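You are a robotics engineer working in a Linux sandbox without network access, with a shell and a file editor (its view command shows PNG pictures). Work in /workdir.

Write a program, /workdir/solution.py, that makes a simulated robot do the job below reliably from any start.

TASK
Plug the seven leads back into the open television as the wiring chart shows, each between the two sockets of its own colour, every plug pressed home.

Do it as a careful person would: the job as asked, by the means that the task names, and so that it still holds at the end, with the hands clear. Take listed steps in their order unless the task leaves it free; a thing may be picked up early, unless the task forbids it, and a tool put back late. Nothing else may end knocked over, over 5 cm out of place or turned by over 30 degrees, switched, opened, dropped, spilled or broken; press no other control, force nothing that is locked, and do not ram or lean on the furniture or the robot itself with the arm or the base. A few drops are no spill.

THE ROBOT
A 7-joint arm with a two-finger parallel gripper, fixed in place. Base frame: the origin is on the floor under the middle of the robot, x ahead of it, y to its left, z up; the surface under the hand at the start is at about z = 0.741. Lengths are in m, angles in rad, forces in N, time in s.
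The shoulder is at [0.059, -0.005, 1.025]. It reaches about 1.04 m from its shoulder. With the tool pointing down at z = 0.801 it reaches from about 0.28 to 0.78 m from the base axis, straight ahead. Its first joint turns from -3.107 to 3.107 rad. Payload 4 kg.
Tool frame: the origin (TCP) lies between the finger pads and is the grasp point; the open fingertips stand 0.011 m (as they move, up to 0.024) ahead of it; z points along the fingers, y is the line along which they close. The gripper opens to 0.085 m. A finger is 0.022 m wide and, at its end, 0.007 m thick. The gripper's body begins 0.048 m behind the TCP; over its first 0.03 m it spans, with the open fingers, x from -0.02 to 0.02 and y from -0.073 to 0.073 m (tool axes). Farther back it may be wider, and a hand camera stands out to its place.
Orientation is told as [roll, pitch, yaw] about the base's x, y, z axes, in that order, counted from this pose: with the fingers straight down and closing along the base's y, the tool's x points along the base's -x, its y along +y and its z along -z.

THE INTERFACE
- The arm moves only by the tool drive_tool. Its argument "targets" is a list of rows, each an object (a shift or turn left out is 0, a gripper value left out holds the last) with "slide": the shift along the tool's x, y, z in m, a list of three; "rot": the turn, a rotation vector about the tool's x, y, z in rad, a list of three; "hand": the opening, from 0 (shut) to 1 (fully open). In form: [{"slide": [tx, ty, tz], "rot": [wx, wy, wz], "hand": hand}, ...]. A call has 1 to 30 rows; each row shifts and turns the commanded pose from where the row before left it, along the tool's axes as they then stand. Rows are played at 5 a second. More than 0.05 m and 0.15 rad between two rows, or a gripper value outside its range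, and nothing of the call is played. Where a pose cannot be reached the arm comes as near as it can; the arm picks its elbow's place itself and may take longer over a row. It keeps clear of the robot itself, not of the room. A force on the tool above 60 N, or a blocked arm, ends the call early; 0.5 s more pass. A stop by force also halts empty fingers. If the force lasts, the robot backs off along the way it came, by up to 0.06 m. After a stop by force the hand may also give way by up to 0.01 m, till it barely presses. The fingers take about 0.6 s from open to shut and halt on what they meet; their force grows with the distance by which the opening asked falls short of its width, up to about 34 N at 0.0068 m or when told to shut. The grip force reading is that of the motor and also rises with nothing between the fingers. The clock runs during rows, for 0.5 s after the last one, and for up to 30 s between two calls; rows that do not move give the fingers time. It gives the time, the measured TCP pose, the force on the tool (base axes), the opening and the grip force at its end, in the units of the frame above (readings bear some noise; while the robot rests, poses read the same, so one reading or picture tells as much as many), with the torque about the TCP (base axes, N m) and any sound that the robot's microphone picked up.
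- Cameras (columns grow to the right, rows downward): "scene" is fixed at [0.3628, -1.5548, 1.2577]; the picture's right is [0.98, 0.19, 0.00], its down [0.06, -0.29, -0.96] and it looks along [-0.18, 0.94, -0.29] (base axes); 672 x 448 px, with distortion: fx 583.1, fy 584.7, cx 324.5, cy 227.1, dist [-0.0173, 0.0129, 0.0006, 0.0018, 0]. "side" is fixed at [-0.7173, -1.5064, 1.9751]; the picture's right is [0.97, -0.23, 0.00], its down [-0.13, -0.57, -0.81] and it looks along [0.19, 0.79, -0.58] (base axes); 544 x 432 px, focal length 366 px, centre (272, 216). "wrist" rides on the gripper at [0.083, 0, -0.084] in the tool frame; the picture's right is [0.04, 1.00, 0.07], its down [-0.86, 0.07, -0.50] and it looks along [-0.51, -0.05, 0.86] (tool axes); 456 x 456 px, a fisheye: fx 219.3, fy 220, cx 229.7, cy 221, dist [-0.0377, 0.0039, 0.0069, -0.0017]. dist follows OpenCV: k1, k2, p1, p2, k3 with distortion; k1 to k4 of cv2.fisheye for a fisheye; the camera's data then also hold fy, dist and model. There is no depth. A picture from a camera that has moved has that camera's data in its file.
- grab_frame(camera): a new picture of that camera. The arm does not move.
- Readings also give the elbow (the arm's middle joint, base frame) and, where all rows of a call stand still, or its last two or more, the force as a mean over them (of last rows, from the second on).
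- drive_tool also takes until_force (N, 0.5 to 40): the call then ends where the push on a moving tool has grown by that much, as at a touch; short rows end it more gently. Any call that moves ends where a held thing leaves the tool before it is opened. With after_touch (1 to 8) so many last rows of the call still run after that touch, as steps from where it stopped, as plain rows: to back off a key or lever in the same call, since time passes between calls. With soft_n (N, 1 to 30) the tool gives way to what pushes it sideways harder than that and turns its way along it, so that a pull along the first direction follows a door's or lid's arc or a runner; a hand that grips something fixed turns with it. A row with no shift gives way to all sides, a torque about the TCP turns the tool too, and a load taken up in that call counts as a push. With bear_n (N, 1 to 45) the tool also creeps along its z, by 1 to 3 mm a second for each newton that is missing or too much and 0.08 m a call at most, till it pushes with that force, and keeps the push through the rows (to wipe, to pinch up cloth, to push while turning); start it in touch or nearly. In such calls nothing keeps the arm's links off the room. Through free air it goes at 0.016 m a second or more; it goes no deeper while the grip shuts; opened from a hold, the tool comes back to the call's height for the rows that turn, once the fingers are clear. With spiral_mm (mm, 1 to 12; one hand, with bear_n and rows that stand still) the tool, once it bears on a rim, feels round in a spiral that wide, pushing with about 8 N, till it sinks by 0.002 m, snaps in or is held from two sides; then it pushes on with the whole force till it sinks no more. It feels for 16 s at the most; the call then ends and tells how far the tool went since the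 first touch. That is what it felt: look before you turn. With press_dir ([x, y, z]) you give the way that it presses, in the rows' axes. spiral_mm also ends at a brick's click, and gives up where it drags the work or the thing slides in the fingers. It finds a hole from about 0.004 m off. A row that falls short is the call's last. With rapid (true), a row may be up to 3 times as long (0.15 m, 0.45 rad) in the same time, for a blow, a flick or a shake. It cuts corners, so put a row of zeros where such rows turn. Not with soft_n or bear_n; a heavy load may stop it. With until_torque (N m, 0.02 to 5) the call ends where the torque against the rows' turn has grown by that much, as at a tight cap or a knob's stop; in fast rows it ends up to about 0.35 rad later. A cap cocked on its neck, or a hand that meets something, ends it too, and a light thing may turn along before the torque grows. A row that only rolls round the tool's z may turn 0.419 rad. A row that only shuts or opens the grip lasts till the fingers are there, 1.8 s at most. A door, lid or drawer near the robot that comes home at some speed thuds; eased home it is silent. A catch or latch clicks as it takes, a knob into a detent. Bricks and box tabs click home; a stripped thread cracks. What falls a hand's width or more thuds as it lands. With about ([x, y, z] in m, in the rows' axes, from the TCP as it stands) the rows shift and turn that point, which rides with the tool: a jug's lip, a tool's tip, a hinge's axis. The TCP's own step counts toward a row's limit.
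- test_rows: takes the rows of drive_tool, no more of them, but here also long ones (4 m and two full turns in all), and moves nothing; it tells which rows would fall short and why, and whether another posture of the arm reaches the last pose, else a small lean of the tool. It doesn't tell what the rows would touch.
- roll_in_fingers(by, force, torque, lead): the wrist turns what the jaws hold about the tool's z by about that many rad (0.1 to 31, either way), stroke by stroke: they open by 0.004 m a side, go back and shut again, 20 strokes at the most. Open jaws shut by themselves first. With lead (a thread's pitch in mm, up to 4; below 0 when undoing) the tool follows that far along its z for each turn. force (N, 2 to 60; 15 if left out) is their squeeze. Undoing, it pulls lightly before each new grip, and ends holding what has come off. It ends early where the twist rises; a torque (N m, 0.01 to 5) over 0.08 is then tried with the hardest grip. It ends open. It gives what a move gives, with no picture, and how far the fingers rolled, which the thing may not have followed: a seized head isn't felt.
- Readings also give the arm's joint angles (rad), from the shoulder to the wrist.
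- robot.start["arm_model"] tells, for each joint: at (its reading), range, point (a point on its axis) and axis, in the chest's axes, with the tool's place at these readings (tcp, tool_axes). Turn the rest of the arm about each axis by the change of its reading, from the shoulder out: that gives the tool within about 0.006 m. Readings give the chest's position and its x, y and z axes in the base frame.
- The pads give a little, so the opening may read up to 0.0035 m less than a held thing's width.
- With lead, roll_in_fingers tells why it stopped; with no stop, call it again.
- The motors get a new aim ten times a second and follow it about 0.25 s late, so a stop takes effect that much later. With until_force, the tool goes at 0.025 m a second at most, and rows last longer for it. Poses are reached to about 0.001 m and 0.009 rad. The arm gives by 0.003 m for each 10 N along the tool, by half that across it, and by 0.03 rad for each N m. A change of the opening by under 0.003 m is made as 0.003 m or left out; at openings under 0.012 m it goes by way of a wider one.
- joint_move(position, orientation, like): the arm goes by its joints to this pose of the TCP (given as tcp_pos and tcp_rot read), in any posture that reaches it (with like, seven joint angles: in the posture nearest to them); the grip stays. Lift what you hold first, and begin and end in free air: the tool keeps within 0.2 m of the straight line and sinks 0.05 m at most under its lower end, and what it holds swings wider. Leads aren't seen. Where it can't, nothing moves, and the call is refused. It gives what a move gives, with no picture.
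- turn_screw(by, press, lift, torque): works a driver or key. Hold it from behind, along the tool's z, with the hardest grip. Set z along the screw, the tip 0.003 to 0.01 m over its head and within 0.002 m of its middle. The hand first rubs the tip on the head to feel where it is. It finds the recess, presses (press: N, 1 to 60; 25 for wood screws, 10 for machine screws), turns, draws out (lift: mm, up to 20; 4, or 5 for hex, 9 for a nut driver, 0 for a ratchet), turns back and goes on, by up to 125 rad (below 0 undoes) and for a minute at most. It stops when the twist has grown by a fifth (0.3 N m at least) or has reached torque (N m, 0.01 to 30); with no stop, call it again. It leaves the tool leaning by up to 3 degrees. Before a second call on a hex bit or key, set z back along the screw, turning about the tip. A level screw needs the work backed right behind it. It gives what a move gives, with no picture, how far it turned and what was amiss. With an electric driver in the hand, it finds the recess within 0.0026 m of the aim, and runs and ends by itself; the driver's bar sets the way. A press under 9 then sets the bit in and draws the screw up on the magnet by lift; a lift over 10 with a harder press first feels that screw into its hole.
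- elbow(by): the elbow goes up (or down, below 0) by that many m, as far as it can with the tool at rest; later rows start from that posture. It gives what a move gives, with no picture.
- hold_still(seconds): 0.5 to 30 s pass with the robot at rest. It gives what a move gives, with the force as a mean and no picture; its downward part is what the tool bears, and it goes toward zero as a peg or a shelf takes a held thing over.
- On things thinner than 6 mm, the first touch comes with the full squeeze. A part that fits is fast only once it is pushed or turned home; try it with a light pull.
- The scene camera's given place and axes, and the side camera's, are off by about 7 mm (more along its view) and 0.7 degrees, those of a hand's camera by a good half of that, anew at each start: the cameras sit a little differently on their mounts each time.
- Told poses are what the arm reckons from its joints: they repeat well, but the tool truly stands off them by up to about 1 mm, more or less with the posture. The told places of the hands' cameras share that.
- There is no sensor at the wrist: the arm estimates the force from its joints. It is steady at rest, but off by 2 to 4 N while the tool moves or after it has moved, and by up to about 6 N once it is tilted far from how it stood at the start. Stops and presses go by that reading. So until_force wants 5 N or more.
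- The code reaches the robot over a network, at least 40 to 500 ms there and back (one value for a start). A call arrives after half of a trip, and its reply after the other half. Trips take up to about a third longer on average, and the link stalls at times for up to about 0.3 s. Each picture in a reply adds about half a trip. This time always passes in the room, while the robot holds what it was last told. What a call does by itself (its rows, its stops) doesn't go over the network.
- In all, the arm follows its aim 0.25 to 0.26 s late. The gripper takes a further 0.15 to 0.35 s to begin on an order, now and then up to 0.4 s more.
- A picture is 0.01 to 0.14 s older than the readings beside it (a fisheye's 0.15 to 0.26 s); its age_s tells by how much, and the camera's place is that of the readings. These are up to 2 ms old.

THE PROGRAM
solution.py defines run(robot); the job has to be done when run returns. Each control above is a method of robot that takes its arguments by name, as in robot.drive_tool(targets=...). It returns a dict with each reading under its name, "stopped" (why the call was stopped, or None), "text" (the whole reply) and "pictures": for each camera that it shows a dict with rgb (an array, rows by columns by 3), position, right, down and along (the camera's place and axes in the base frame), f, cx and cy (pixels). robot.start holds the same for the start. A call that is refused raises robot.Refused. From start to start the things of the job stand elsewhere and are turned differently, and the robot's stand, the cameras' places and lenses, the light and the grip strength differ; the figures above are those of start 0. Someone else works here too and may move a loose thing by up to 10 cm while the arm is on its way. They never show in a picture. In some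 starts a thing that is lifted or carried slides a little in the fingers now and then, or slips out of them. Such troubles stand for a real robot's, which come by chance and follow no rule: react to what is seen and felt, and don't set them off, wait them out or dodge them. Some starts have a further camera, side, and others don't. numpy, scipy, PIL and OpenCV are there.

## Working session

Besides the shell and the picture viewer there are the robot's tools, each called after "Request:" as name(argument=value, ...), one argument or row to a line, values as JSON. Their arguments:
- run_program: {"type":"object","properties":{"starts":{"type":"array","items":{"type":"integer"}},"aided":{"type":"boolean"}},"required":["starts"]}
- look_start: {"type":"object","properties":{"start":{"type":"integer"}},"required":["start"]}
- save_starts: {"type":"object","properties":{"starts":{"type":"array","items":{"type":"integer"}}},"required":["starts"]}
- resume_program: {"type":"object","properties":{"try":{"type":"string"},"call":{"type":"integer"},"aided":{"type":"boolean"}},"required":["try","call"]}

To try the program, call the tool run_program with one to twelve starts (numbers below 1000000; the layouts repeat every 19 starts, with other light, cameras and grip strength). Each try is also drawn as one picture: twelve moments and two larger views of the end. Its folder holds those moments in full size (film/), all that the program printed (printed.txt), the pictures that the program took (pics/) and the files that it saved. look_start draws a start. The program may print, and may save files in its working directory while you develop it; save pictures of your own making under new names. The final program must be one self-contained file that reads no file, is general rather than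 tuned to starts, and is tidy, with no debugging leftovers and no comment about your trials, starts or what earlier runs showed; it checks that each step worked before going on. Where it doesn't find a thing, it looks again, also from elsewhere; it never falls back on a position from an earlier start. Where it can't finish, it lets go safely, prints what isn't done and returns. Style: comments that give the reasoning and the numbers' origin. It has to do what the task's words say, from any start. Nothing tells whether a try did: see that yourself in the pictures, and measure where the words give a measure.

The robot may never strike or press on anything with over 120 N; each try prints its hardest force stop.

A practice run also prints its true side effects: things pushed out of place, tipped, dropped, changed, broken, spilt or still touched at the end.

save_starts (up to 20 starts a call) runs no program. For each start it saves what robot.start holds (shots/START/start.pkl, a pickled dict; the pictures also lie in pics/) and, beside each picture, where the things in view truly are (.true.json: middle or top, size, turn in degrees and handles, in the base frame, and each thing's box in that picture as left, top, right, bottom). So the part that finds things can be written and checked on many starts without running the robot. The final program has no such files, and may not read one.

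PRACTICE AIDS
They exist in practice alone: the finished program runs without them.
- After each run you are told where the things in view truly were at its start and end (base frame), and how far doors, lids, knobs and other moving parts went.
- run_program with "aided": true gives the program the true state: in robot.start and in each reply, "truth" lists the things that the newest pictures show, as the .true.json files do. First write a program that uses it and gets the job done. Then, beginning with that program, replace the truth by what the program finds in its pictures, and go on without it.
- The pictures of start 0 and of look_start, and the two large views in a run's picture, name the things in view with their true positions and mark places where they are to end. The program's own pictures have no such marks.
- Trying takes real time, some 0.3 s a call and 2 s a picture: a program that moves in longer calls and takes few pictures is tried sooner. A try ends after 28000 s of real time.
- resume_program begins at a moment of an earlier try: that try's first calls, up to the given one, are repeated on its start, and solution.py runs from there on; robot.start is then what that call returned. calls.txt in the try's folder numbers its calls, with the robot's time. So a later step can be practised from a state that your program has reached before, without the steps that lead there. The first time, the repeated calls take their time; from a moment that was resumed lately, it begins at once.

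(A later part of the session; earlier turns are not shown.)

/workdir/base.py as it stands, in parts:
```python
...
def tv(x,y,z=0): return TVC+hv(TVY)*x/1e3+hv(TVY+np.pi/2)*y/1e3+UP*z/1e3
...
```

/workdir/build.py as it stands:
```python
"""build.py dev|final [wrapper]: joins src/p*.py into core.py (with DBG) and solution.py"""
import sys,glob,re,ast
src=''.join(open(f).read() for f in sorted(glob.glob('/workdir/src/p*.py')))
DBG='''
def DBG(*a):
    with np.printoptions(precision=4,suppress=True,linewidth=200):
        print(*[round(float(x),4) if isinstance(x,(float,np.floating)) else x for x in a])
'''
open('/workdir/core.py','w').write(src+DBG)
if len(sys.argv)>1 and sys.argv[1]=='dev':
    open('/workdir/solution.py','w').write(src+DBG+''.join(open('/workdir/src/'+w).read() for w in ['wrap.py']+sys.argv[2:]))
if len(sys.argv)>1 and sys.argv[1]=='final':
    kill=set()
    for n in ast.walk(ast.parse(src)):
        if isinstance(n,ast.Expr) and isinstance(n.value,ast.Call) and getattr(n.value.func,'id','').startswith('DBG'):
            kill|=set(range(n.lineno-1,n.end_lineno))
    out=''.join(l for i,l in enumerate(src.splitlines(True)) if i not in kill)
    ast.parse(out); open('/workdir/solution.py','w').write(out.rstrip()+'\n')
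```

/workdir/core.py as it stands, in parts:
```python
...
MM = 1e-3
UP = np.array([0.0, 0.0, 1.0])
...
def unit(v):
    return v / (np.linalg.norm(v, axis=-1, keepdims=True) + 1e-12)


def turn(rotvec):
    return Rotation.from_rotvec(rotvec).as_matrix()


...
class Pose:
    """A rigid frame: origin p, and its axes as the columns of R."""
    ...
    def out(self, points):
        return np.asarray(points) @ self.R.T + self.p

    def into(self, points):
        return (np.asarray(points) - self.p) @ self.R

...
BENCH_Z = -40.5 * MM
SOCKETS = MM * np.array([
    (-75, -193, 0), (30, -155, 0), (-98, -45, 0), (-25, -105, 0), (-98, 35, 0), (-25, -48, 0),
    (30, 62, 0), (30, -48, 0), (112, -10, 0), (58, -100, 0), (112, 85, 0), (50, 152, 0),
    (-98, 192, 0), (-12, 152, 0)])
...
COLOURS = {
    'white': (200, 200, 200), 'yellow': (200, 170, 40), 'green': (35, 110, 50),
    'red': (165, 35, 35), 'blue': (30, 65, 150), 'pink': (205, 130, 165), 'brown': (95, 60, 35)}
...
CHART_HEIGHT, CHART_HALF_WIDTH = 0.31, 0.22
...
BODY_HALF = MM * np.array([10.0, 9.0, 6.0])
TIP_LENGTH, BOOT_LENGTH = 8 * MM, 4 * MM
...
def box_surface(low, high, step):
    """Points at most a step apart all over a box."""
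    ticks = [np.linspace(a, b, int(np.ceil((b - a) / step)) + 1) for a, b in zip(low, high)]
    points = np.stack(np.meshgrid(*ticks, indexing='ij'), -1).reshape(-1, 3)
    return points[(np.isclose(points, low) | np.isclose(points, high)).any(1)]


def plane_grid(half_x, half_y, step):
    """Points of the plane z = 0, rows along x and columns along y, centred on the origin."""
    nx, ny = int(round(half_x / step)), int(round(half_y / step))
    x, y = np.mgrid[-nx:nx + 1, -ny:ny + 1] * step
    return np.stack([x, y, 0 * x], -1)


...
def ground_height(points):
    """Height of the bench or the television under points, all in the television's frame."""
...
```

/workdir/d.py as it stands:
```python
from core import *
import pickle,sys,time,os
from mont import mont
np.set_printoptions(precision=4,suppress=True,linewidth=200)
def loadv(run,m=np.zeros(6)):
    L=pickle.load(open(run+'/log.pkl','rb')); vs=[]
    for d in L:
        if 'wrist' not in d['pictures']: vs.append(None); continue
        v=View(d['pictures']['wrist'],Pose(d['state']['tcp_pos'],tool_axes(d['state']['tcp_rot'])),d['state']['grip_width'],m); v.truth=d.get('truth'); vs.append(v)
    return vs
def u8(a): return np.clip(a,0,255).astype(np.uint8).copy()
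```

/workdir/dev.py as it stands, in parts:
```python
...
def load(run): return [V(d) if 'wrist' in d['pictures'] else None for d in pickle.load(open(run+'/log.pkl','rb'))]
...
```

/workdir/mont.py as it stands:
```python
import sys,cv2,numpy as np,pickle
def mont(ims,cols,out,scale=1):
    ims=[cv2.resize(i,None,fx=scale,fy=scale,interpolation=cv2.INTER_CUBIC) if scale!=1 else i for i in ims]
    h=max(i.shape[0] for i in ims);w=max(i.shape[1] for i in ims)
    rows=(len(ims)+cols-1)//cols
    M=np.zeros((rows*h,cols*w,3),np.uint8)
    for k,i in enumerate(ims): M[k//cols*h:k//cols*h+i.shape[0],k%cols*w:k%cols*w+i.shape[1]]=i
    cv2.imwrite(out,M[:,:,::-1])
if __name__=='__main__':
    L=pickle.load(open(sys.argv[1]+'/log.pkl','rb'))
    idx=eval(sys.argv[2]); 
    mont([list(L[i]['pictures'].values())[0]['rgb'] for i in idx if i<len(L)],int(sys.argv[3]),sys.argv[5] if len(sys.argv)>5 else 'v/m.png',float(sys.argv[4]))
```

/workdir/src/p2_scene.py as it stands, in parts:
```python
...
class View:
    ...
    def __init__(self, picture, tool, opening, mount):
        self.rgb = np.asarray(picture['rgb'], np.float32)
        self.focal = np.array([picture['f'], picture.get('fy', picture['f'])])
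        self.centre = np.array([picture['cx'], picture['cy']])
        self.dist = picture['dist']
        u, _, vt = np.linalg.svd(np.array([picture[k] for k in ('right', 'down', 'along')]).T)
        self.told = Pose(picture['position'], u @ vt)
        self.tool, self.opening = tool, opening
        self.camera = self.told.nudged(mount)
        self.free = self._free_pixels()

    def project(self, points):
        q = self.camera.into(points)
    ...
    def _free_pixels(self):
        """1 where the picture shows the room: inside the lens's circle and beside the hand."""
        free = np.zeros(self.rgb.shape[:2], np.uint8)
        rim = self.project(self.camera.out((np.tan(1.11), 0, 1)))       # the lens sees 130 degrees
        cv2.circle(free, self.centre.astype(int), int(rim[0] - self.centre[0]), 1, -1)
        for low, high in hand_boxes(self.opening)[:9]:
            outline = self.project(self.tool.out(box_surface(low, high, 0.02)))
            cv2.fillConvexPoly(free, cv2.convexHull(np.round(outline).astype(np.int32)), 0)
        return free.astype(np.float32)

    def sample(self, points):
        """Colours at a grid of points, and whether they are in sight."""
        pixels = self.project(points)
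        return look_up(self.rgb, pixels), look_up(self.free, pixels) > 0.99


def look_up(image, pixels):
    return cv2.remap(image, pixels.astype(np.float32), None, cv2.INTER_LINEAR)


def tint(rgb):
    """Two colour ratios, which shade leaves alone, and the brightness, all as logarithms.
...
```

View /workdir/v/m.png

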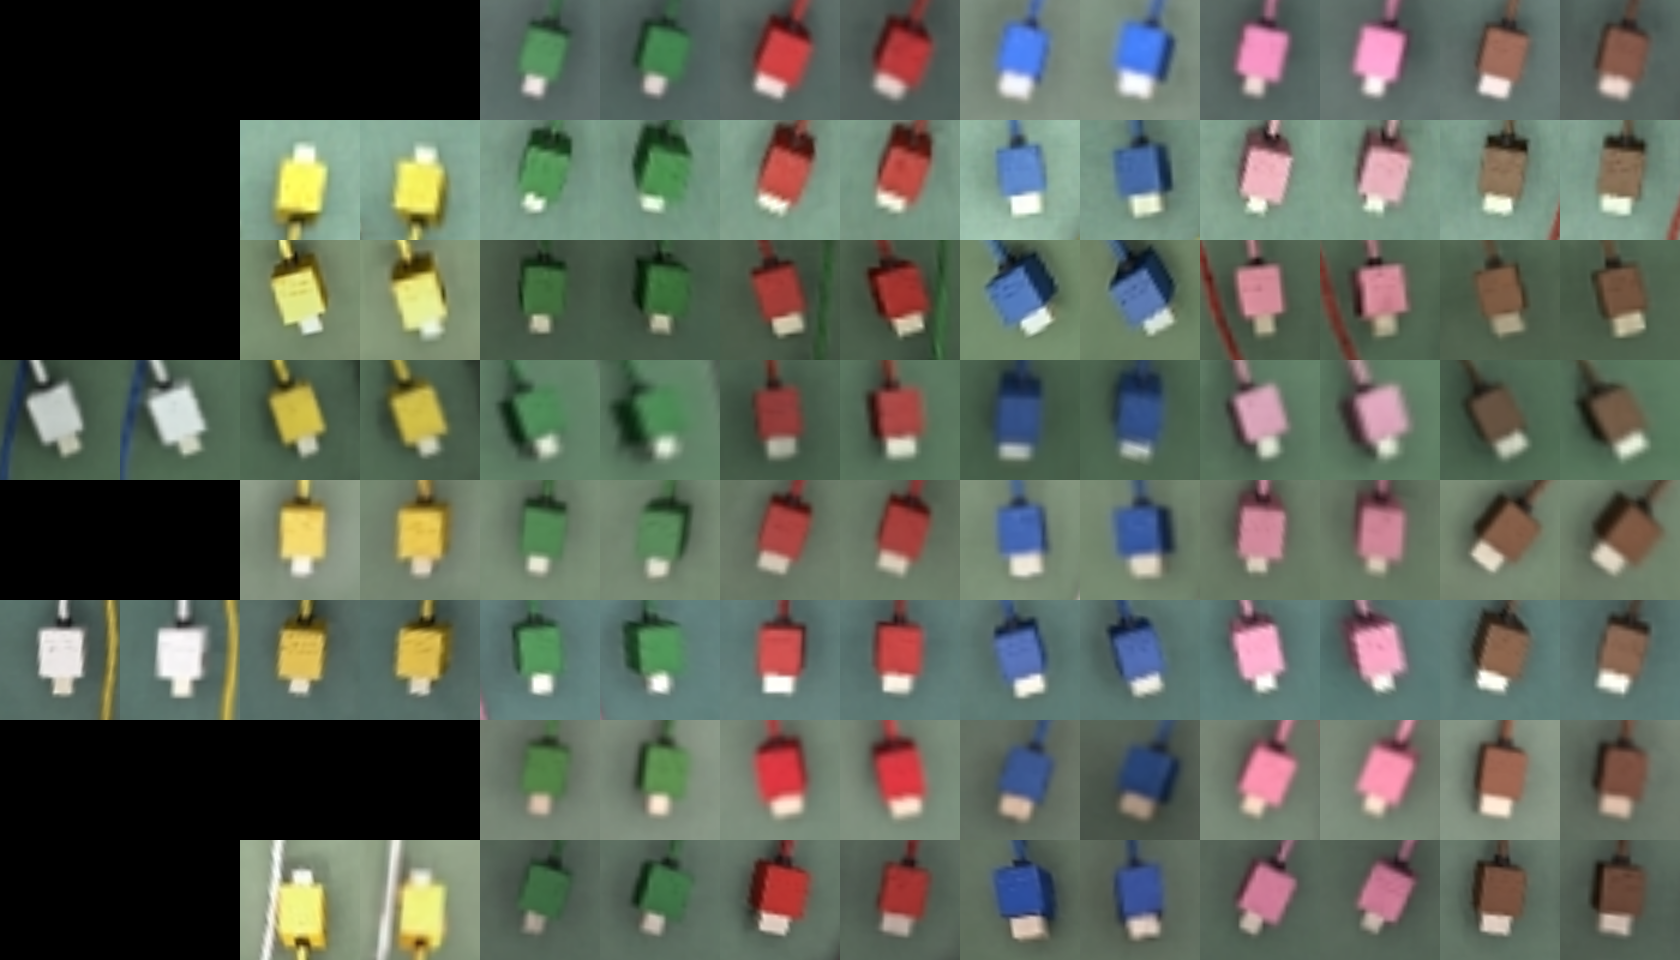

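```bash
cd /workdir && cat > src/p3_plugs.py <<'EOF'
# ---------------------------------------------------------------------------
# Finding plugs
# ---------------------------------------------------------------------------

def shades(of_tint, gains, sheens=(0,)):
    """The tints that a paint takes in more or less light and with more or less sheen."""
    a, b, light = of_tint
    rgb = np.exp(light + a * np.array([0.707, -0.707, 0]) + b * np.array([0.408, 0.408, -0.816]))
    rgb = rgb - 12
    return tint([np.clip(gain * (rgb + sheen * rgb.min()), 0, 255)
                 for gain in gains for sheen in sheens])


def tint_distance(tints, samples):
    """Distance to the nearest sample; brightness counts a quarter."""
    scale = np.float32([1, 1, 0.25])
    a, b = tints * scale, samples * scale
    squares = (a * a).sum(-1)[..., None] - 2 * a @ b.T + (b * b).sum(-1)
    return np.sqrt(np.maximum(squares.min(-1), 1e-6))


class Paint:
    """Tells how much pixels look like one lead, by tables over all colours."""

    LEVELS = 64

    def __init__(self, name, tints, bench):
        every = tint((np.indices([self.LEVELS] * 3).reshape(3, -1).T + 0.5) * 256 / self.LEVELS)
        lit, any_light = np.geomspace(0.6, 1.4, 5), np.geomspace(0.2, 1.4, 10)

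        def distance(colour, gains):
            sheens = (0,) if colour == 'white' else (-0.6, -0.4, -0.2, 0, 0.3)
            return tint_distance(every, shades(tints[colour], gains, sheens))

        def likeness(own, rival):
            return np.exp(-0.5 * (own / 0.16) ** 2) / (1 + ((own + 0.01) / (rival + 0.01)) ** 3)

        greys = np.geomspace(0.03, 0.2 if name == 'white' else 1.3, 12)
        room = tint_distance(every, np.vstack([shades(bench, np.geomspace(0.3, 2, 10)),
                                               shades(tints['white'], greys)]))
        others = np.min([distance(colour, lit) for colour in tints if colour != name], 0)
        self.any_face = likeness(distance(name, any_light), np.minimum(room, others + 0.08))
        self.lit_face = likeness(distance(name, lit), np.minimum(room, others))
        metal = shades(tints['white'] + (0.03, 0.06, 0), np.geomspace(0.55, 1.5, 6))
        self.metal = np.exp(-0.5 * (tint_distance(every, metal) / 0.1) ** 2)
        self.tip_half = MM * np.array([4, 6 if name in ('red', 'blue', 'brown') else 4, 2.5])

    def index(self, rgb):
        r, g, b = np.moveaxis((rgb * (self.LEVELS / 256)).astype(int), -1, 0)
        return (r * self.LEVELS + g) * self.LEVELS + b


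def plug_candidates(views, paint, tv, around, reach, taken):
    """Places near 'around' where several views agree on a plug-sized patch of the paint."""
    step, spots = 3 * MM, []
    grid = plane_grid(reach[0], reach[1], step) + tv.into(around) * (1, 1, 0)
    ground = cv2.dilate(ground_height(grid), np.ones((3, 3)))
    for lift in (8 * MM, 18 * MM, 28 * MM):
        points = tv.out(grid + (ground + lift)[..., None] * UP)
        total, weights = 0, 1e-6
        for view in views:
            pixels = view.project(points)
            like = paint.lit_face[paint.index(look_up(view.rgb, pixels))]
            if view.changed is not None:
                like = like * look_up(view.changed, pixels)
            distance = np.linalg.norm(points - view.camera.p, axis=-1)
            weight = look_up(view.free, pixels) * (0.4 / np.maximum(distance, 0.25)) ** 4
            total, weights = total + weight * np.sqrt(like), weights + weight
        like = (total / (weights + 0.2)) ** 2
        # A plug fills 12 mm square; a cord is too thin for that and a board too wide.
        patch = cv2.blur(like, (5, 5)) - cv2.blur(like, (15, 15))
        for place in taken:
            patch[np.linalg.norm(points - place, axis=-1) < 0.02] = 0
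        peaks = (patch == cv2.dilate(patch, np.ones((7, 7)))) & (patch > 0.15)
        spots += zip(patch[peaks], points[peaks])
    kept = []
    for score, place in sorted(spots, key=lambda s: -s[0]):
        if all(np.linalg.norm((place - other)[:2]) > 0.022 for other in kept):
            kept.append(place)
    return kept


class CloseUp:
    """The surroundings of a point, cut from a view as a pinhole picture of 0.5 mm a pixel."""

    HALF, PIXEL = 100, 0.5 * MM

    def __init__(self, view, point, paint):
        self.eye, along = view.camera.p, unit(point - view.camera.p)
        right = unit(np.cross(view.camera.R[:, 1], along))
        self.axes = np.array([right, np.cross(along, right), along]).T
        distance = np.linalg.norm(point - self.eye)
        self.focal = distance / self.PIXEL
        self.grain = distance / view.focal[0]
        grid = plane_grid(*[self.HALF * self.PIXEL] * 2, self.PIXEL).transpose(1, 0, 2)
        pixels = view.project(Pose(point, self.axes).out(grid))
        rgb = look_up(view.rgb, pixels)
        index = paint.index(rgb)
        self.sharp = np.float32(np.dstack([rgb, paint.any_face[index]]))
        self.soft = cv2.GaussianBlur(self.sharp, (0, 0), 2)
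        self.sharp = cv2.GaussianBlur(self.sharp, (0, 0), 0.8)
        self.marks = cv2.GaussianBlur(np.float32(np.dstack(
            [paint.any_face[index], paint.metal[index], np.clip(1.6 - rgb.max(-1) / 80, 0, 1),
             look_up(view.free, pixels)])), (0, 0), 1.2)

    def project(self, p, R, points):
        """Pixels of plug points, for many poses (p, R) at once."""
        q = np.float32(points) @ np.float32(R.transpose(0, 2, 1) @ self.axes)
        q += np.float32((p - self.eye) @ self.axes)[:, None]
        return q[..., :2] * (self.focal / q[..., 2:]).astype(np.float32) + self.HALF


CORNERS = np.array(list(itertools.product((-1, 1), repeat=3)))
EDGES = np.array([(i, j) for i in range(8) for j in range(i)
                  if (CORNERS[i] != CORNERS[j]).sum() == 1])
# The two faces that meet in each edge, as the axis of each face and its side of the box.
FACE_AXES = np.array([np.flatnonzero(CORNERS[i] == CORNERS[j]) for i, j in EDGES])
FACE_SIDES = np.take_along_axis(CORNERS[EDGES[:, 0]], FACE_AXES, 1)
TIP_MIDDLE = np.array([BODY_HALF[0] + TIP_LENGTH / 2, 0, 0])


def box_edges(close, p, R, middle, half, image, reach, count):
    """Looks to both sides of a box's edges, at 'count' places on each.

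    Returns the picture inside and outside, and how much each edge counts as a part of the
    outline and as a fold between two faces in sight (its length in mm, or nothing).
    """
    corners = close.project(p, R, middle + CORNERS * half)
    a, b = corners[:, EDGES[:, 0]], corners[:, EDGES[:, 1]]
    length = np.linalg.norm(b - a, axis=-1) + 1e-6
    normal = (b - a)[..., ::-1] * np.float32([1, -1]) / length[..., None]
    normal *= np.sign((normal * (a - corners.mean(1)[:, None])).sum(-1))[..., None]
    shares = np.float32((np.arange(count) + 0.7) / (count + 0.4))[:, None]
    on = a[:, :, None] + (b - a)[:, :, None] * shares
    across = np.float32(reach / close.PIXEL) * normal[:, :, None]
    inside, outside = (look_up(image, side.reshape(len(p), -1, 2)).reshape(*on.shape[:3], -1)
                       for side in (on - across, on + across))
    eye = np.einsum('hi,hij->hj', close.eye - p, R) - middle
    facing = (eye[:, FACE_AXES] * FACE_SIDES - half[FACE_AXES])
    widths = facing / np.linalg.norm(eye, axis=1)[:, None, None] * 2 * half[FACE_AXES[:, ::-1]]
    length *= look_up(close.marks, (a + b) / 2)[..., 3] * (close.PIXEL / MM)
    outline = length * ((widths > 0).sum(-1) == 1)
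    fold = length * np.clip(widths.min(-1) / reach - 1, 0, 1)
    return inside, outside, outline, fold


def behind_body(close, p, R, points):
    """Which of these plug points the plug's own body hides."""
    rays = np.einsum('hi,hij->hj', close.eye - p, R)[:, None] - points + 1e-9
    first, second = (-BODY_HALF - points) / rays, (BODY_HALF - points) / rays
    enter, leave = np.minimum(first, second).max(-1), np.maximum(first, second).min(-1)
    return (enter < leave) & (leave > 0)


def contrast(difference):
    """0 to 1, half way at a step of 35 grey levels."""
    size = np.sqrt(np.einsum('...c,...c', difference[..., :3], difference[..., :3]))
    return size / (size + 35)


def plug_score(closeups, paint, p, R, rough):
    """How well plugs at many poses (p, R) explain the close-ups: about 1 at best.

    It rewards paint inside the outline and not outside, contrast along the outline and the
    folds, metal at the tip, black at the boot and paint again on the cord.
    """
    tip_points = TIP_MIDDLE + CORNERS * paint.tip_half * 0.55
    tip_edges = TIP_MIDDLE + CORNERS[EDGES].mean(1) * paint.tip_half + (0.1 * MM, 0, 0)
    tail = MM * np.array([(-x, 0, 0) for x in (12, 17, 21, 25)])
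    points = np.vstack([CORNERS * BODY_HALF * 0.55, tip_points, tail])
    total, weights = 0, 0.05
    for close in closeups:
        image, reach = (close.soft, 2.2 * MM) if rough else (close.sharp, 1.2 * close.grain)
        inside, outside, outline, fold = box_edges(
            close, p, R, 0, BODY_HALF, image, reach, 3 if rough else 5)
        step = inside - outside
        score = (outline * (contrast(step) * (0.4 + 0.6 * inside[..., 3]) + 0.4 * step[..., 3]
                            - 0.25).mean(-1)).sum(-1)
        painted = np.minimum(inside[..., 3], outside[..., 3]).mean(-1)
        score += (fold * (contrast(step.mean(2)) * (0.4 + 0.6 * painted) - 0.15)).sum(-1)
        inside, outside, outline, _ = box_edges(
            close, p, R, TIP_MIDDLE, paint.tip_half, image, reach, 2)
        outline *= ~behind_body(close, p, R, tip_edges)
        score += (outline * (contrast(inside - outside).mean(-1) - 0.35)).sum(-1)
        marks = look_up(close.marks, close.project(p, R, points))
        shown = marks[..., 3].copy()
        shown[:, 8:] *= ~behind_body(close, p, R, points[8:])
        for part, mark, worth in ((slice(0, 8), 0, 30), (slice(8, 16), 1, 20),
                                  (slice(16, 17), 2, 6), (slice(17, 20), 0, 12)):
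            score += worth * (shown[:, part] * (marks[:, part, mark] - 0.4)).mean(1)
        total += score
        weights += close.marks[70:130, 70:130, 3].mean()
    return total / weights / 110


def climb(score, starts, spreads, rounds):
    """Improves poses by random steps that shrink as they close in.

    'spreads' holds the first steps' sizes along and about a plug's own axes.
    Returns (score, pose) for each start, the best first.
    """
    random, tries, kept = np.random.default_rng(0), 72, 12
    n = len(starts)
    p, R = np.array([s.p for s in starts]), np.array([s.R for s in starts])
    cover = np.tile(np.eye(6), (n, 1, 1))
    rank = np.log(kept + 0.5) - np.log(np.arange(1, kept + 1))
    rank /= rank.sum()

    def moved(steps):
        x = steps * spreads
        spin = turn(x[..., 3:].reshape(-1, 3)).reshape(n, -1, 3, 3)
        return ((p[:, None] + x[..., :3] @ R.transpose(0, 2, 1)).reshape(-1, 3),
                (R[:, None] @ spin).reshape(-1, 3, 3))

    for _ in range(rounds):
        steps = random.normal(size=(n, tries, 6)) @ np.linalg.cholesky(cover).transpose(0, 2, 1)
        order = np.argsort(-score(*moved(steps)).reshape(n, tries))[:, :kept]
        best = np.take_along_axis(steps, order[..., None], 1)
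        cover = 0.4 * cover + 0.6 * np.einsum('k,nki,nkj->nij', rank, best, best)
        p, R = moved((rank @ best)[:, None])
    return sorted(zip(score(p, R), map(Pose, p, R)), key=lambda found: -found[0])


def fit_plug(views, paint, tv, place, guess=None):
    """(score, pose) of the plug at about this place, however it lies, or near a guess."""
    closeups = [CloseUp(view, place, paint) for view in views]
    closeups = [c for c in closeups if c.marks[70:130, 70:130, 3].mean() > 0.5]
    closeups = sorted(closeups, key=lambda c: c.grain)[:4]
    if not closeups:
        return 0.0, guess
    cell, centre = 2 * MM, tv.into(place)
    ground = np.float32(ground_height(centre + plane_grid(0.06, 0.06, cell)))
    ground = cv2.erode(ground, np.ones((3, 3)))
    hull = np.vstack([CORNERS * BODY_HALF, TIP_MIDDLE + CORNERS[4:] * paint.tip_half])

    def score(p, R, rough=False):
        # A plug cannot sink into what it lies on, and it seldom hangs over it.
        points = tv.into(hull @ R.transpose(0, 2, 1) + p[:, None])
        under = look_up(ground, np.clip((points - centre)[..., 1::-1] / cell + 30, 0, 60))
        air = (points[..., 2] - under).min(1) / MM
        unlikely = 0.02 * np.maximum(-air - 1.5, 0) + 0.004 * np.clip(air - 1.5, 0, 10)
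        return plug_score(closeups, paint, p, R, rough) - unlikely

    if guess is None:
        angles = list(itertools.product(range(0, 360, 20), (0, 25, 55), (0, 45, 90, 135)))
        R = Rotation.from_euler('ZYX', angles, degrees=True).as_matrix()
        shifts = MM * np.array([(0, 0, 0), (0, 0, -5), (4, 0, -2), (-4, 0, -2), (0, 4, -2),
                                (0, -4, -2)])
        scores = np.array([score(np.tile(place + s, (len(R), 1)), R, True) for s in shifts])
        starts = []
        for k in np.argsort(-scores.max(0))[:60]:
            if all(plug_turn(R[k], start.R) > 0.6 for start in starts):
                starts.append(Pose(place + shifts[scores[:, k].argmax()], R[k]))
    else:
        starts = [guess] * 2
    rough = climb(lambda p, R: score(p, R, True), starts[:6], [2.5 * MM] * 3 + [0.18] * 3, 8)
    return climb(score, [pose for _, pose in rough[:3]], [0.8 * MM] * 3 + [0.08] * 3, 14)[0]


def plug_turn(R1, R2):
    """The angle between two plugs; half a turn about its axis leaves a plug the same."""
    cosines = (R1 * R2).sum(0)
    return np.arccos(np.clip((cosines[0] + abs(cosines[1] + cosines[2]) - 1) / 2, -1, 1))


EOF
python3 - <<'EOF'
s=open('/workdir/src/p2_scene.py').read()
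s=s.replace("        self.free = self._free_pixels()\n","        self.free = self._free_pixels()\n        self.changed = None\n")
s=s.replace('''            outline = self.project(self.tool.out(box_surface(low, high, 0.02)))
            cv2.fillConvexPoly(free, cv2.convexHull(np.round(outline).astype(np.int32)), 0)
        return free.astype(np.float32)
''','''            self._blank(free, self.tool.out(box_surface(low, high, 0.02)))
        return free.astype(np.float32)

    def _blank(self, mask, points):
        pixels = np.round(self.project(points)).astype(np.int32)
        cv2.fillConvexPoly(mask, cv2.convexHull(pixels), 0)

    def blank_chart(self, chart):
        """Leaves out the chart with its drawn leads, tile by tile since the lens bends it."""
        tile = np.array([CHART_HEIGHT / 4, CHART_HALF_WIDTH / 3, 0])
        for corner in itertools.product(range(4), range(-3, 3), [0]):
            self._blank(self.free, chart.out(box_surface(corner * tile, (corner * tile) + tile, 1)))
''')
s+='''def bench_tint(views, tv):
    """The bench's colour, from the strips beside the television."""
    strips = np.hstack([plane_grid(0.1, 0.06, 0.01) + (0, y, BENCH_Z) for y in (-0.32, 0.32)])
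    samples = [view.sample(tv.out(strips)) for view in views]
    return np.median(tint(np.vstack([rgb[seen] for rgb, seen in samples])), 0)


'''
open('/workdir/src/p2_scene.py','w').write(s)
EOF
cat >> d.py <<'EOF'
def overlay(v,pose,paint,half=55,sc=1.5,place=None):
    c=CloseUp(v,pose.p if place is None else place,paint); im=cv2.resize(u8(c.sharp[100-half:100+half,100-half:100+half,:3]),None,fx=sc,fy=sc,interpolation=cv2.INTER_CUBIC)
    for mid,h in ((0,BODY_HALF),(TIP_MIDDLE,paint.tip_half)):
        q=(c.project(pose.p[None],pose.R[None],mid+CORNERS*h)[0]-(100-half)+0.5)*sc-0.5
        eye=pose.into(c.eye)-mid; vis=((eye[FACE_AXES]*FACE_SIDES-h[FACE_AXES])>0).any(1)
        for (i,j),w in zip(EDGES,vis):
            if w: cv2.line(im,(q[i]*16).astype(int),(q[j]*16).astype(int),(255,0,255),1,cv2.LINE_AA,4)
    return im
def ypr(P):
    a=Rotation.from_matrix(P.R).as_euler('ZYX',degrees=True); a[2]=(a[2]+45)%180-45; return np.round(a,1)
def scene(s):
    p,R,m,cp,cR,col=pickle.load(open('v/scenes.pkl','rb'))[s]; vs=loadv(f'runs/007_start{s}',m); tv=Pose(p,R)
    for v in vs: v.blank_chart(Pose(cp,cR))
    b=bench_tint(vs,tv); P={n:Paint(n,{k:c[1] for k,c in col.items()},b) for n in COLOURS}
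    return tv,m,Pose(cp,cR),col,P,vs
EOF
cat > t6.py <<'EOF'
from d import *
ims=[]
for s in eval(sys.argv[1]):
    t0=time.time(); tv,m,ch,col,P,vs=scene(s); print('start',s,round(time.time()-t0,1))
    T={}
    for v in vs:
        for t in v.truth:
            if 'plug' in t['name']: T.setdefault(t['name'].split()[0],set()).add(tuple(t['centre'])+(t.get('yaw',0),))
    for n in COLOURS:
        t0=time.time(); c=plug_candidates(vs,P[n],tv,tv.p,(0.4,0.6),tv.out(SOCKETS[col[n][0]])); t1=time.time()
        c=[x for x in c if ground_height(tv.into(x))<-0.03]
        line=f'{n:6} {len(c)} {t1-t0:.1f}s '
        for k,x in enumerate(c[:4]):
            sc,pose=fit_plug(vs,P[n],tv,x); line+=f'| {sc:.2f} '
            if k<2:
                ims.append(overlay(min([v for v in vs if v.sample(pose.p[None,None])[1].all()],key=lambda v:np.linalg.norm(v.camera.p-pose.p)),pose,P[n],sc=1.1)); line+=str(ypr(pose)[1:])
                if n in T:
                    b=pose.out((0.004,0,0)); t=min(T[n],key=lambda t:np.linalg.norm(t[:3]-b)); line+=f' e{np.round((b-t[:3])*1e3,1)} {(ypr(pose)[0]-t[3]+45)%90-45:.0f}'
        print(line,f'{time.time()-t1:.1f}s')
mont(ims,14,'v/m.png')
EOF
python3 build.py; python3 t6.py "[0,1,3,6]"
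```

```text
start 0 2.4
white  28 0.5s | 0.54 [ 5.5 86.8]| 0.73 [  1.3 103.6]| 0.84 | 0.83  1.3s
yellow 14 0.5s | 0.88 [11.5 30.4]| 0.91 [ -4.3 -14.3]| 0.62 | 0.19  1.8s
green  2 0.5s | 0.88 [-12.7  -3.1] e[ 0.1 -0.4  2.8] -3| 0.81 [-1.3 -1.3] e[1.3 0.8 0.3] -2 0.9s
red    2 0.5s | 0.80 [-4.4 -2.6] e[-0.1 -0.3  2.3] 0| 0.81 [-10.7  -2.3] e[0.2 0.5 2.8] 2 0.9s
blue   2 0.5s | 1.02 [1.3 4.8] e[-0.1  0.4  2.4] -1| 0.97 [-5.1 -6.4] e[-0.2  1.5  2. ] -2 0.9s
pink   9 0.5s | 1.06 [ 7.5 -7.9] e[ 0.6 -0.4  1. ] 2| 0.96 [-0.5 10.3] e[0.2 0.  0.7] 0| 0.47 | 0.47  1.8s
brown  16 0.4s | 0.99 [-11.6  -7.2] e[ 0.6 -0.2  2.9] -1| 0.93 [0.1 8.3] e[1.  0.2 0.4] 1| 0.39 | 0.08  1.8s
start 1 2.2
white  7 0.4s | 0.64 [-5.8  3.7]| 0.59 [-3.9 -0.7]| 0.13 | 0.49  1.8s
yellow 25 0.4s | 1.06 [3. 9.] e[249.9 -32.8   1.2] -3| 1.01 [-0.9 -7.5] e[0.  0.7 1.6] 0| 0.44 | 0.32  1.7s
green  4 0.4s | 1.01 [-4.7 -6.2] e[-0.7 -0.4  2.1] 0| 1.01 [-5.5 -0.1] e[-0.9  0.4  0.9] -0| 0.05 | 0.97  1.8s
red    2 0.4s | 0.97 [-1.1  4.9] e[-0.4  0.8  0.9] -1| 0.89 [-0.6  1.4] e[-0.5  0.3  0.1] 0 0.9s
blue   7 0.4s | 1.10 [-2.6  4. ] e[-0.4  1.1  2. ] -0| 0.97 [-5.2  2.4] e[0.9 0.6 1.9] -0| 0.25 | 0.05  1.8s
pink   4 0.4s | 1.08 [-0.9  1.3] e[-1.  -0.3  0.4] -1| 1.06 [-0.1 -4.4] e[-0.3  0.5  0.6] -1| 0.46 | 0.41  1.8s
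brown  6 0.5s | 0.97 [ 0.4 -0.6] e[-0.7 -0.3  1.1] 0| 0.93 [-0.2  2.3] e[-0.2  0.2  0.2] 1| 0.45 | 0.42  1.5s
start 3 2.3
white  35 0.4s | 1.07 [-2.7 13.9] e[ 0.4 -0.3  3.2] 1| 1.02 [ -4.2 -17.7] e[ 0.5 -0.3  2.9] -0| 0.54 | 0.25  1.5s
yellow 7 0.4s | 1.00 [ 3.2 11.1] e[ 0.4 -0.   0.5] -2| 1.05 [  1.3 -16.3] e[ 0.4 -0.6  2. ] 1| 0.34 | 0.28  1.7s
green  29 0.4s | 0.95 [-8.2  4.2] e[ 1.3 -0.1  0.6] -1| 0.71 [-9.7 75.7] e[ 2.6 -1.   1.1] 9| 0.18 | 0.60  1.8s
red    2 0.4s | 0.89 [-7.4  2. ] e[ 1.2 -0.2  0.7] -1| 0.65 [-30.3  90.1] e[ 5.1 -1.5  6.9] 10 0.9s
blue   2 0.4s | 0.95 [-3. -0.] e[ 1.5 -0.2  1.2] -1| 0.86 [-6.  -3.6] e[ 0.7 -1.4  1.1] -2 0.9s
pink   2 0.4s | 1.06 [-11.9  -3.7] e[1.5 0.2 1.4] -6| 0.95 [-1.7  9.5] e[2.1 0.9 0.5] -1 0.9s
brown  28 0.4s | 0.91 [-6.5 -8.8] e[1.2 0.3 1.1] -1| 0.88 [-3.6 -2.9] e[1.5 0.2 2.3] 2| 0.31 | 0.24  1.8s
start 6 2.1
white  38 0.4s | 0.77 [ 4.2 -3.9]| 0.78 [ -9.3 -29.7]| 0.22 | 0.23  1.7s
yellow 7 0.4s | 0.87 [-15.2  -0.9]| 0.87 [-1.1 -2. ]| 0.38 | 0.39  1.8s
green  3 0.4s | 0.92 [-13.6  -0.4] e[-0.1  0.8  1.5] -2| 0.83 [-2.1  1.3] e[ 0.9  0.6 -0.7] -0| 0.05  1.3s
red    2 0.4s | 0.89 [-7.7 -5.7] e[0.8 0.1 0.5] 1| 0.85 [-2.7  4.1] e[1.1 0.5 0.2] 0 0.8s
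blue   2 0.4s | 0.92 [-2.3  2.1] e[ 0.4  0.7 -0.7] 0| 0.76 [-0.6 -5.9] e[-0.2 -0.1 -1.4] 0 0.9s
pink   8 0.4s | 1.04 [  3.4 -10. ] e[ 1.2  1.3 -0.3] -4| 1.01 [ 2.5 -6.9] e[ 1.5  1.1 -0.1] 1| 0.33 | 0.31  1.7s
brown  29 0.4s | 1.00 [-14.2  -0.1] e[1.1 0.2 1.6] -0| 0.99 [-1.  -1.8] e[ 0.4  1.2 -0.6] 0| 0.13 | 0.34  1.5s
```

View /workdir/v/m.png

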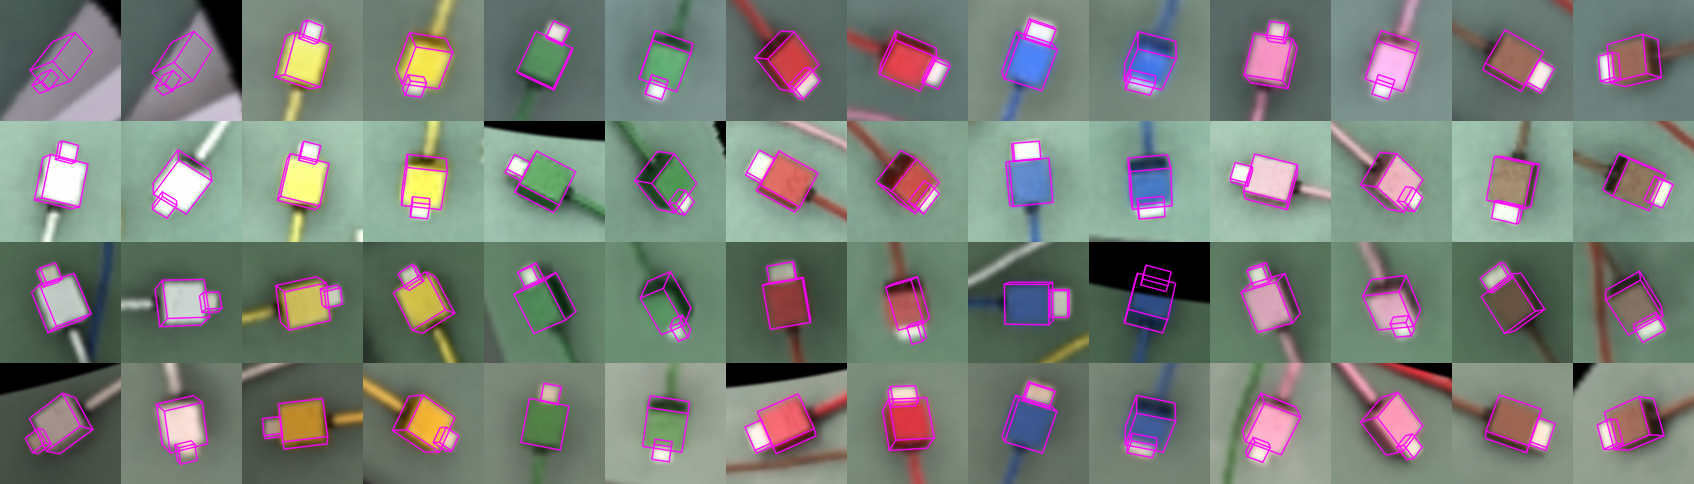

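```bash
cd /workdir && cat > t7.py <<'EOF'
from d import *
tv,m,ch,col,P,_=scene(0); ims=[]
for r in ('004','005','006'):
    vs=loadv(f'runs/{r}_start0',m)
    print(r,[(i,round(v.opening,4)) for i,v in enumerate(vs) if v])
    for i,v in enumerate(vs):
        if v and 0.01<v.opening<0.02:
            ims.append(u8(CloseUp(v,v.tool.out((0,0,0.02)),P['red']).sharp[...,:3]))
ims=[cv2.resize(i,(300,300),interpolation=cv2.INTER_CUBIC) for i in ims[:10]]
vs=loadv(f'runs/005_start0',m)
ims+=[cv2.resize(u8(v.rgb),(300,300),interpolation=cv2.INTER_AREA) for v in vs if v and v.opening>0.02][:10]
mont(ims,6,'v/m.png')
EOF
python3 t7.py; grep -h -E "^(go|jm)" runs/004_start0/printed.txt | head -8 | cut -c1-230; python3 -c "
import pickle;s=pickle.load(open('shots/0/start.pkl','rb'));print(s['arm_model']);print(list(s))"
```

```text
004 [(0, 0.0334), (1, 0.0334), (3, 0.0179), (4, 0.0179), (6, 0.0179), (8, 0.0179), (10, 0.0179), (12, 0.0179), (14, 0.0179), (15, 0.0338), (16, 0.0338), (17, 0.0851)]
005 [(0, 0.0179), (1, 0.0179), (2, 0.0179), (4, 0.0179), (7, 0.03), (8, 0.03), (9, 0.03), (11, 0.0179), (12, 0.0179), (13, 0.0179), (15, 0.0179), (18, 0.03), (19, 0.03), (20, 0.03), (22, 0.0179), (23, 0.0179), (24, 0.0179), (26, 0.0179), (29, 0.03), (30, 0.03), (31, 0.03)]
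006 [(0, 0.0186), (1, 0.0186), (2, 0.0186), (3, 0.0186), (4, 0.0186), (5, 0.0186), (6, 0.0304), (7, 0.0), (8, 0.0), (9, 0.03), (10, 0.0182), (11, 0.0182), (12, 0.03), (13, 0.0179), (14, 0.0179), (15, 0.0179), (16, 0.0179), (17, 0.0179), (19, 0.03), (20, 0.03), (21, 0.03)]
jm [ 0.62 -0.4   0.85] [-0.4  0.   0. ] [-0.538, 1.124, 0.328, 0.614, -0.298, 1.436, 0.494] None 9.2
go [ 0.62  -0.4    0.772] err [0.  0.4 0.4] [ 0.001 -0.002 -0.002] None F [-0.9, 0.6, 1.0] q [-0.518, 1.197, 0.351, 0.71, -0.342, 1.278, 0.527] t 12.3 0.6 []
go [ 0.62 -0.4   0.8 ] err [-0.9  0.1 -4.8] [-0.    -0.003  0.   ] None F [-0.7, 1.3, -2.2] q [-0.522, 1.169, 0.349, 0.698, -0.332, 1.316, 0.522] t 27.9 0.5 []
go [ 0.5335 -0.4483  0.8055] err [1.3 1.1 0.5] [ 0.     0.007 -0.006] None F [0.2, 0.6, -4.5] q [-1.583, 1.189, -0.96, 1.784, -0.684, -0.164, 1.817] t 31.2 1.4 []
go [ 0.5335 -0.4483  0.7685] err [-0.7 -0.8 -0.4] [0.001 0.001 0.007] None F [0.5, 1.0, -5.1] q [-1.592, 1.29, -0.969, 1.768, -0.613, -0.206, 1.817] t 34.5 0.5 []
go [ 0.5335 -0.4483  0.7685] err [-0.6  0.2 -3.9] [ 0.003 -0.005 -0.005] None F [0.4, 0.9, -1.8] q [-1.585, 1.29, -0.958, 1.766, -0.606, -0.204, 1.817] t 46.7 0.5 []
go [ 0.5335 -0.4483  0.7655] err [-0.2  0.1 -0.4] [ 0.001 -0.005 -0.003] None F [0.6, 0.7, -2.3] q [-1.583, 1.288, -0.958, 1.765, -0.606, -0.204, 1.815] t 49.4 0.7 []
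go [ 0.5335 -0.4483  0.8655] err [0.1 0.8 0.5] [-0.004  0.002 -0.   ] None F [-0.2, -0.6, -3.5] q [-1.545, 0.984, -0.873, 1.782, -0.724, -0.024, 1.686] t 53.5 2.3 []
{'at': [-0.17069, 0.47543, 0.53617, 1.43518, -0.24382, 1.298, -2.41554], 'range': [[-3.05433, 3.05433], [-2.19911, 2.19911], [-3.05433, 3.05433], [0.03491, 2.53073], [-3.05433, 3.05433], [-2.04204, 2.04204], [-3.05433, 3.05433]], 'point': [[0.06, 0.0, -0.1284], [0.0591, -0.0053, 0.0], [0.1529, -0.0279, 0.1871], [0.2516, -0.0394, 0.3726], [0.4057, -0.1675, 0.3149], [0.4822, -0.2349, 0.2864], [0.4822, -0.2349, 0.1189]], 'axis': [[0.0, 0.0, 1.0], [0.1699, 0.9855, 0.0], [-0.451, 0.0778, -0.8891], [0.5937, 0.77, -0.2338], [-0.7213, 0.638, 0.2697], [0.6622, 0.7493, -0.0013], [0.001, 0.0008, 1.0]], 'slides': [False, False, False, False, False, False, False], 'tcp': [0.482, -0.235, -0.0231], 'tool_axes': [[-1.0, -0.0022, 0.001], [-0.0022, 1.0, -0.0008], [-0.001, -0.0008, -1.0]]}
['stopped', 'text', 'time_s', 'tcp_pos', 'tcp_rot', 'ft_force', 'wrist_torque', 'grip_width', 'finger_force', 'joint angles', 'elbow', 'chest position', 'chest axes', 'pictures', 'arm_model']
```

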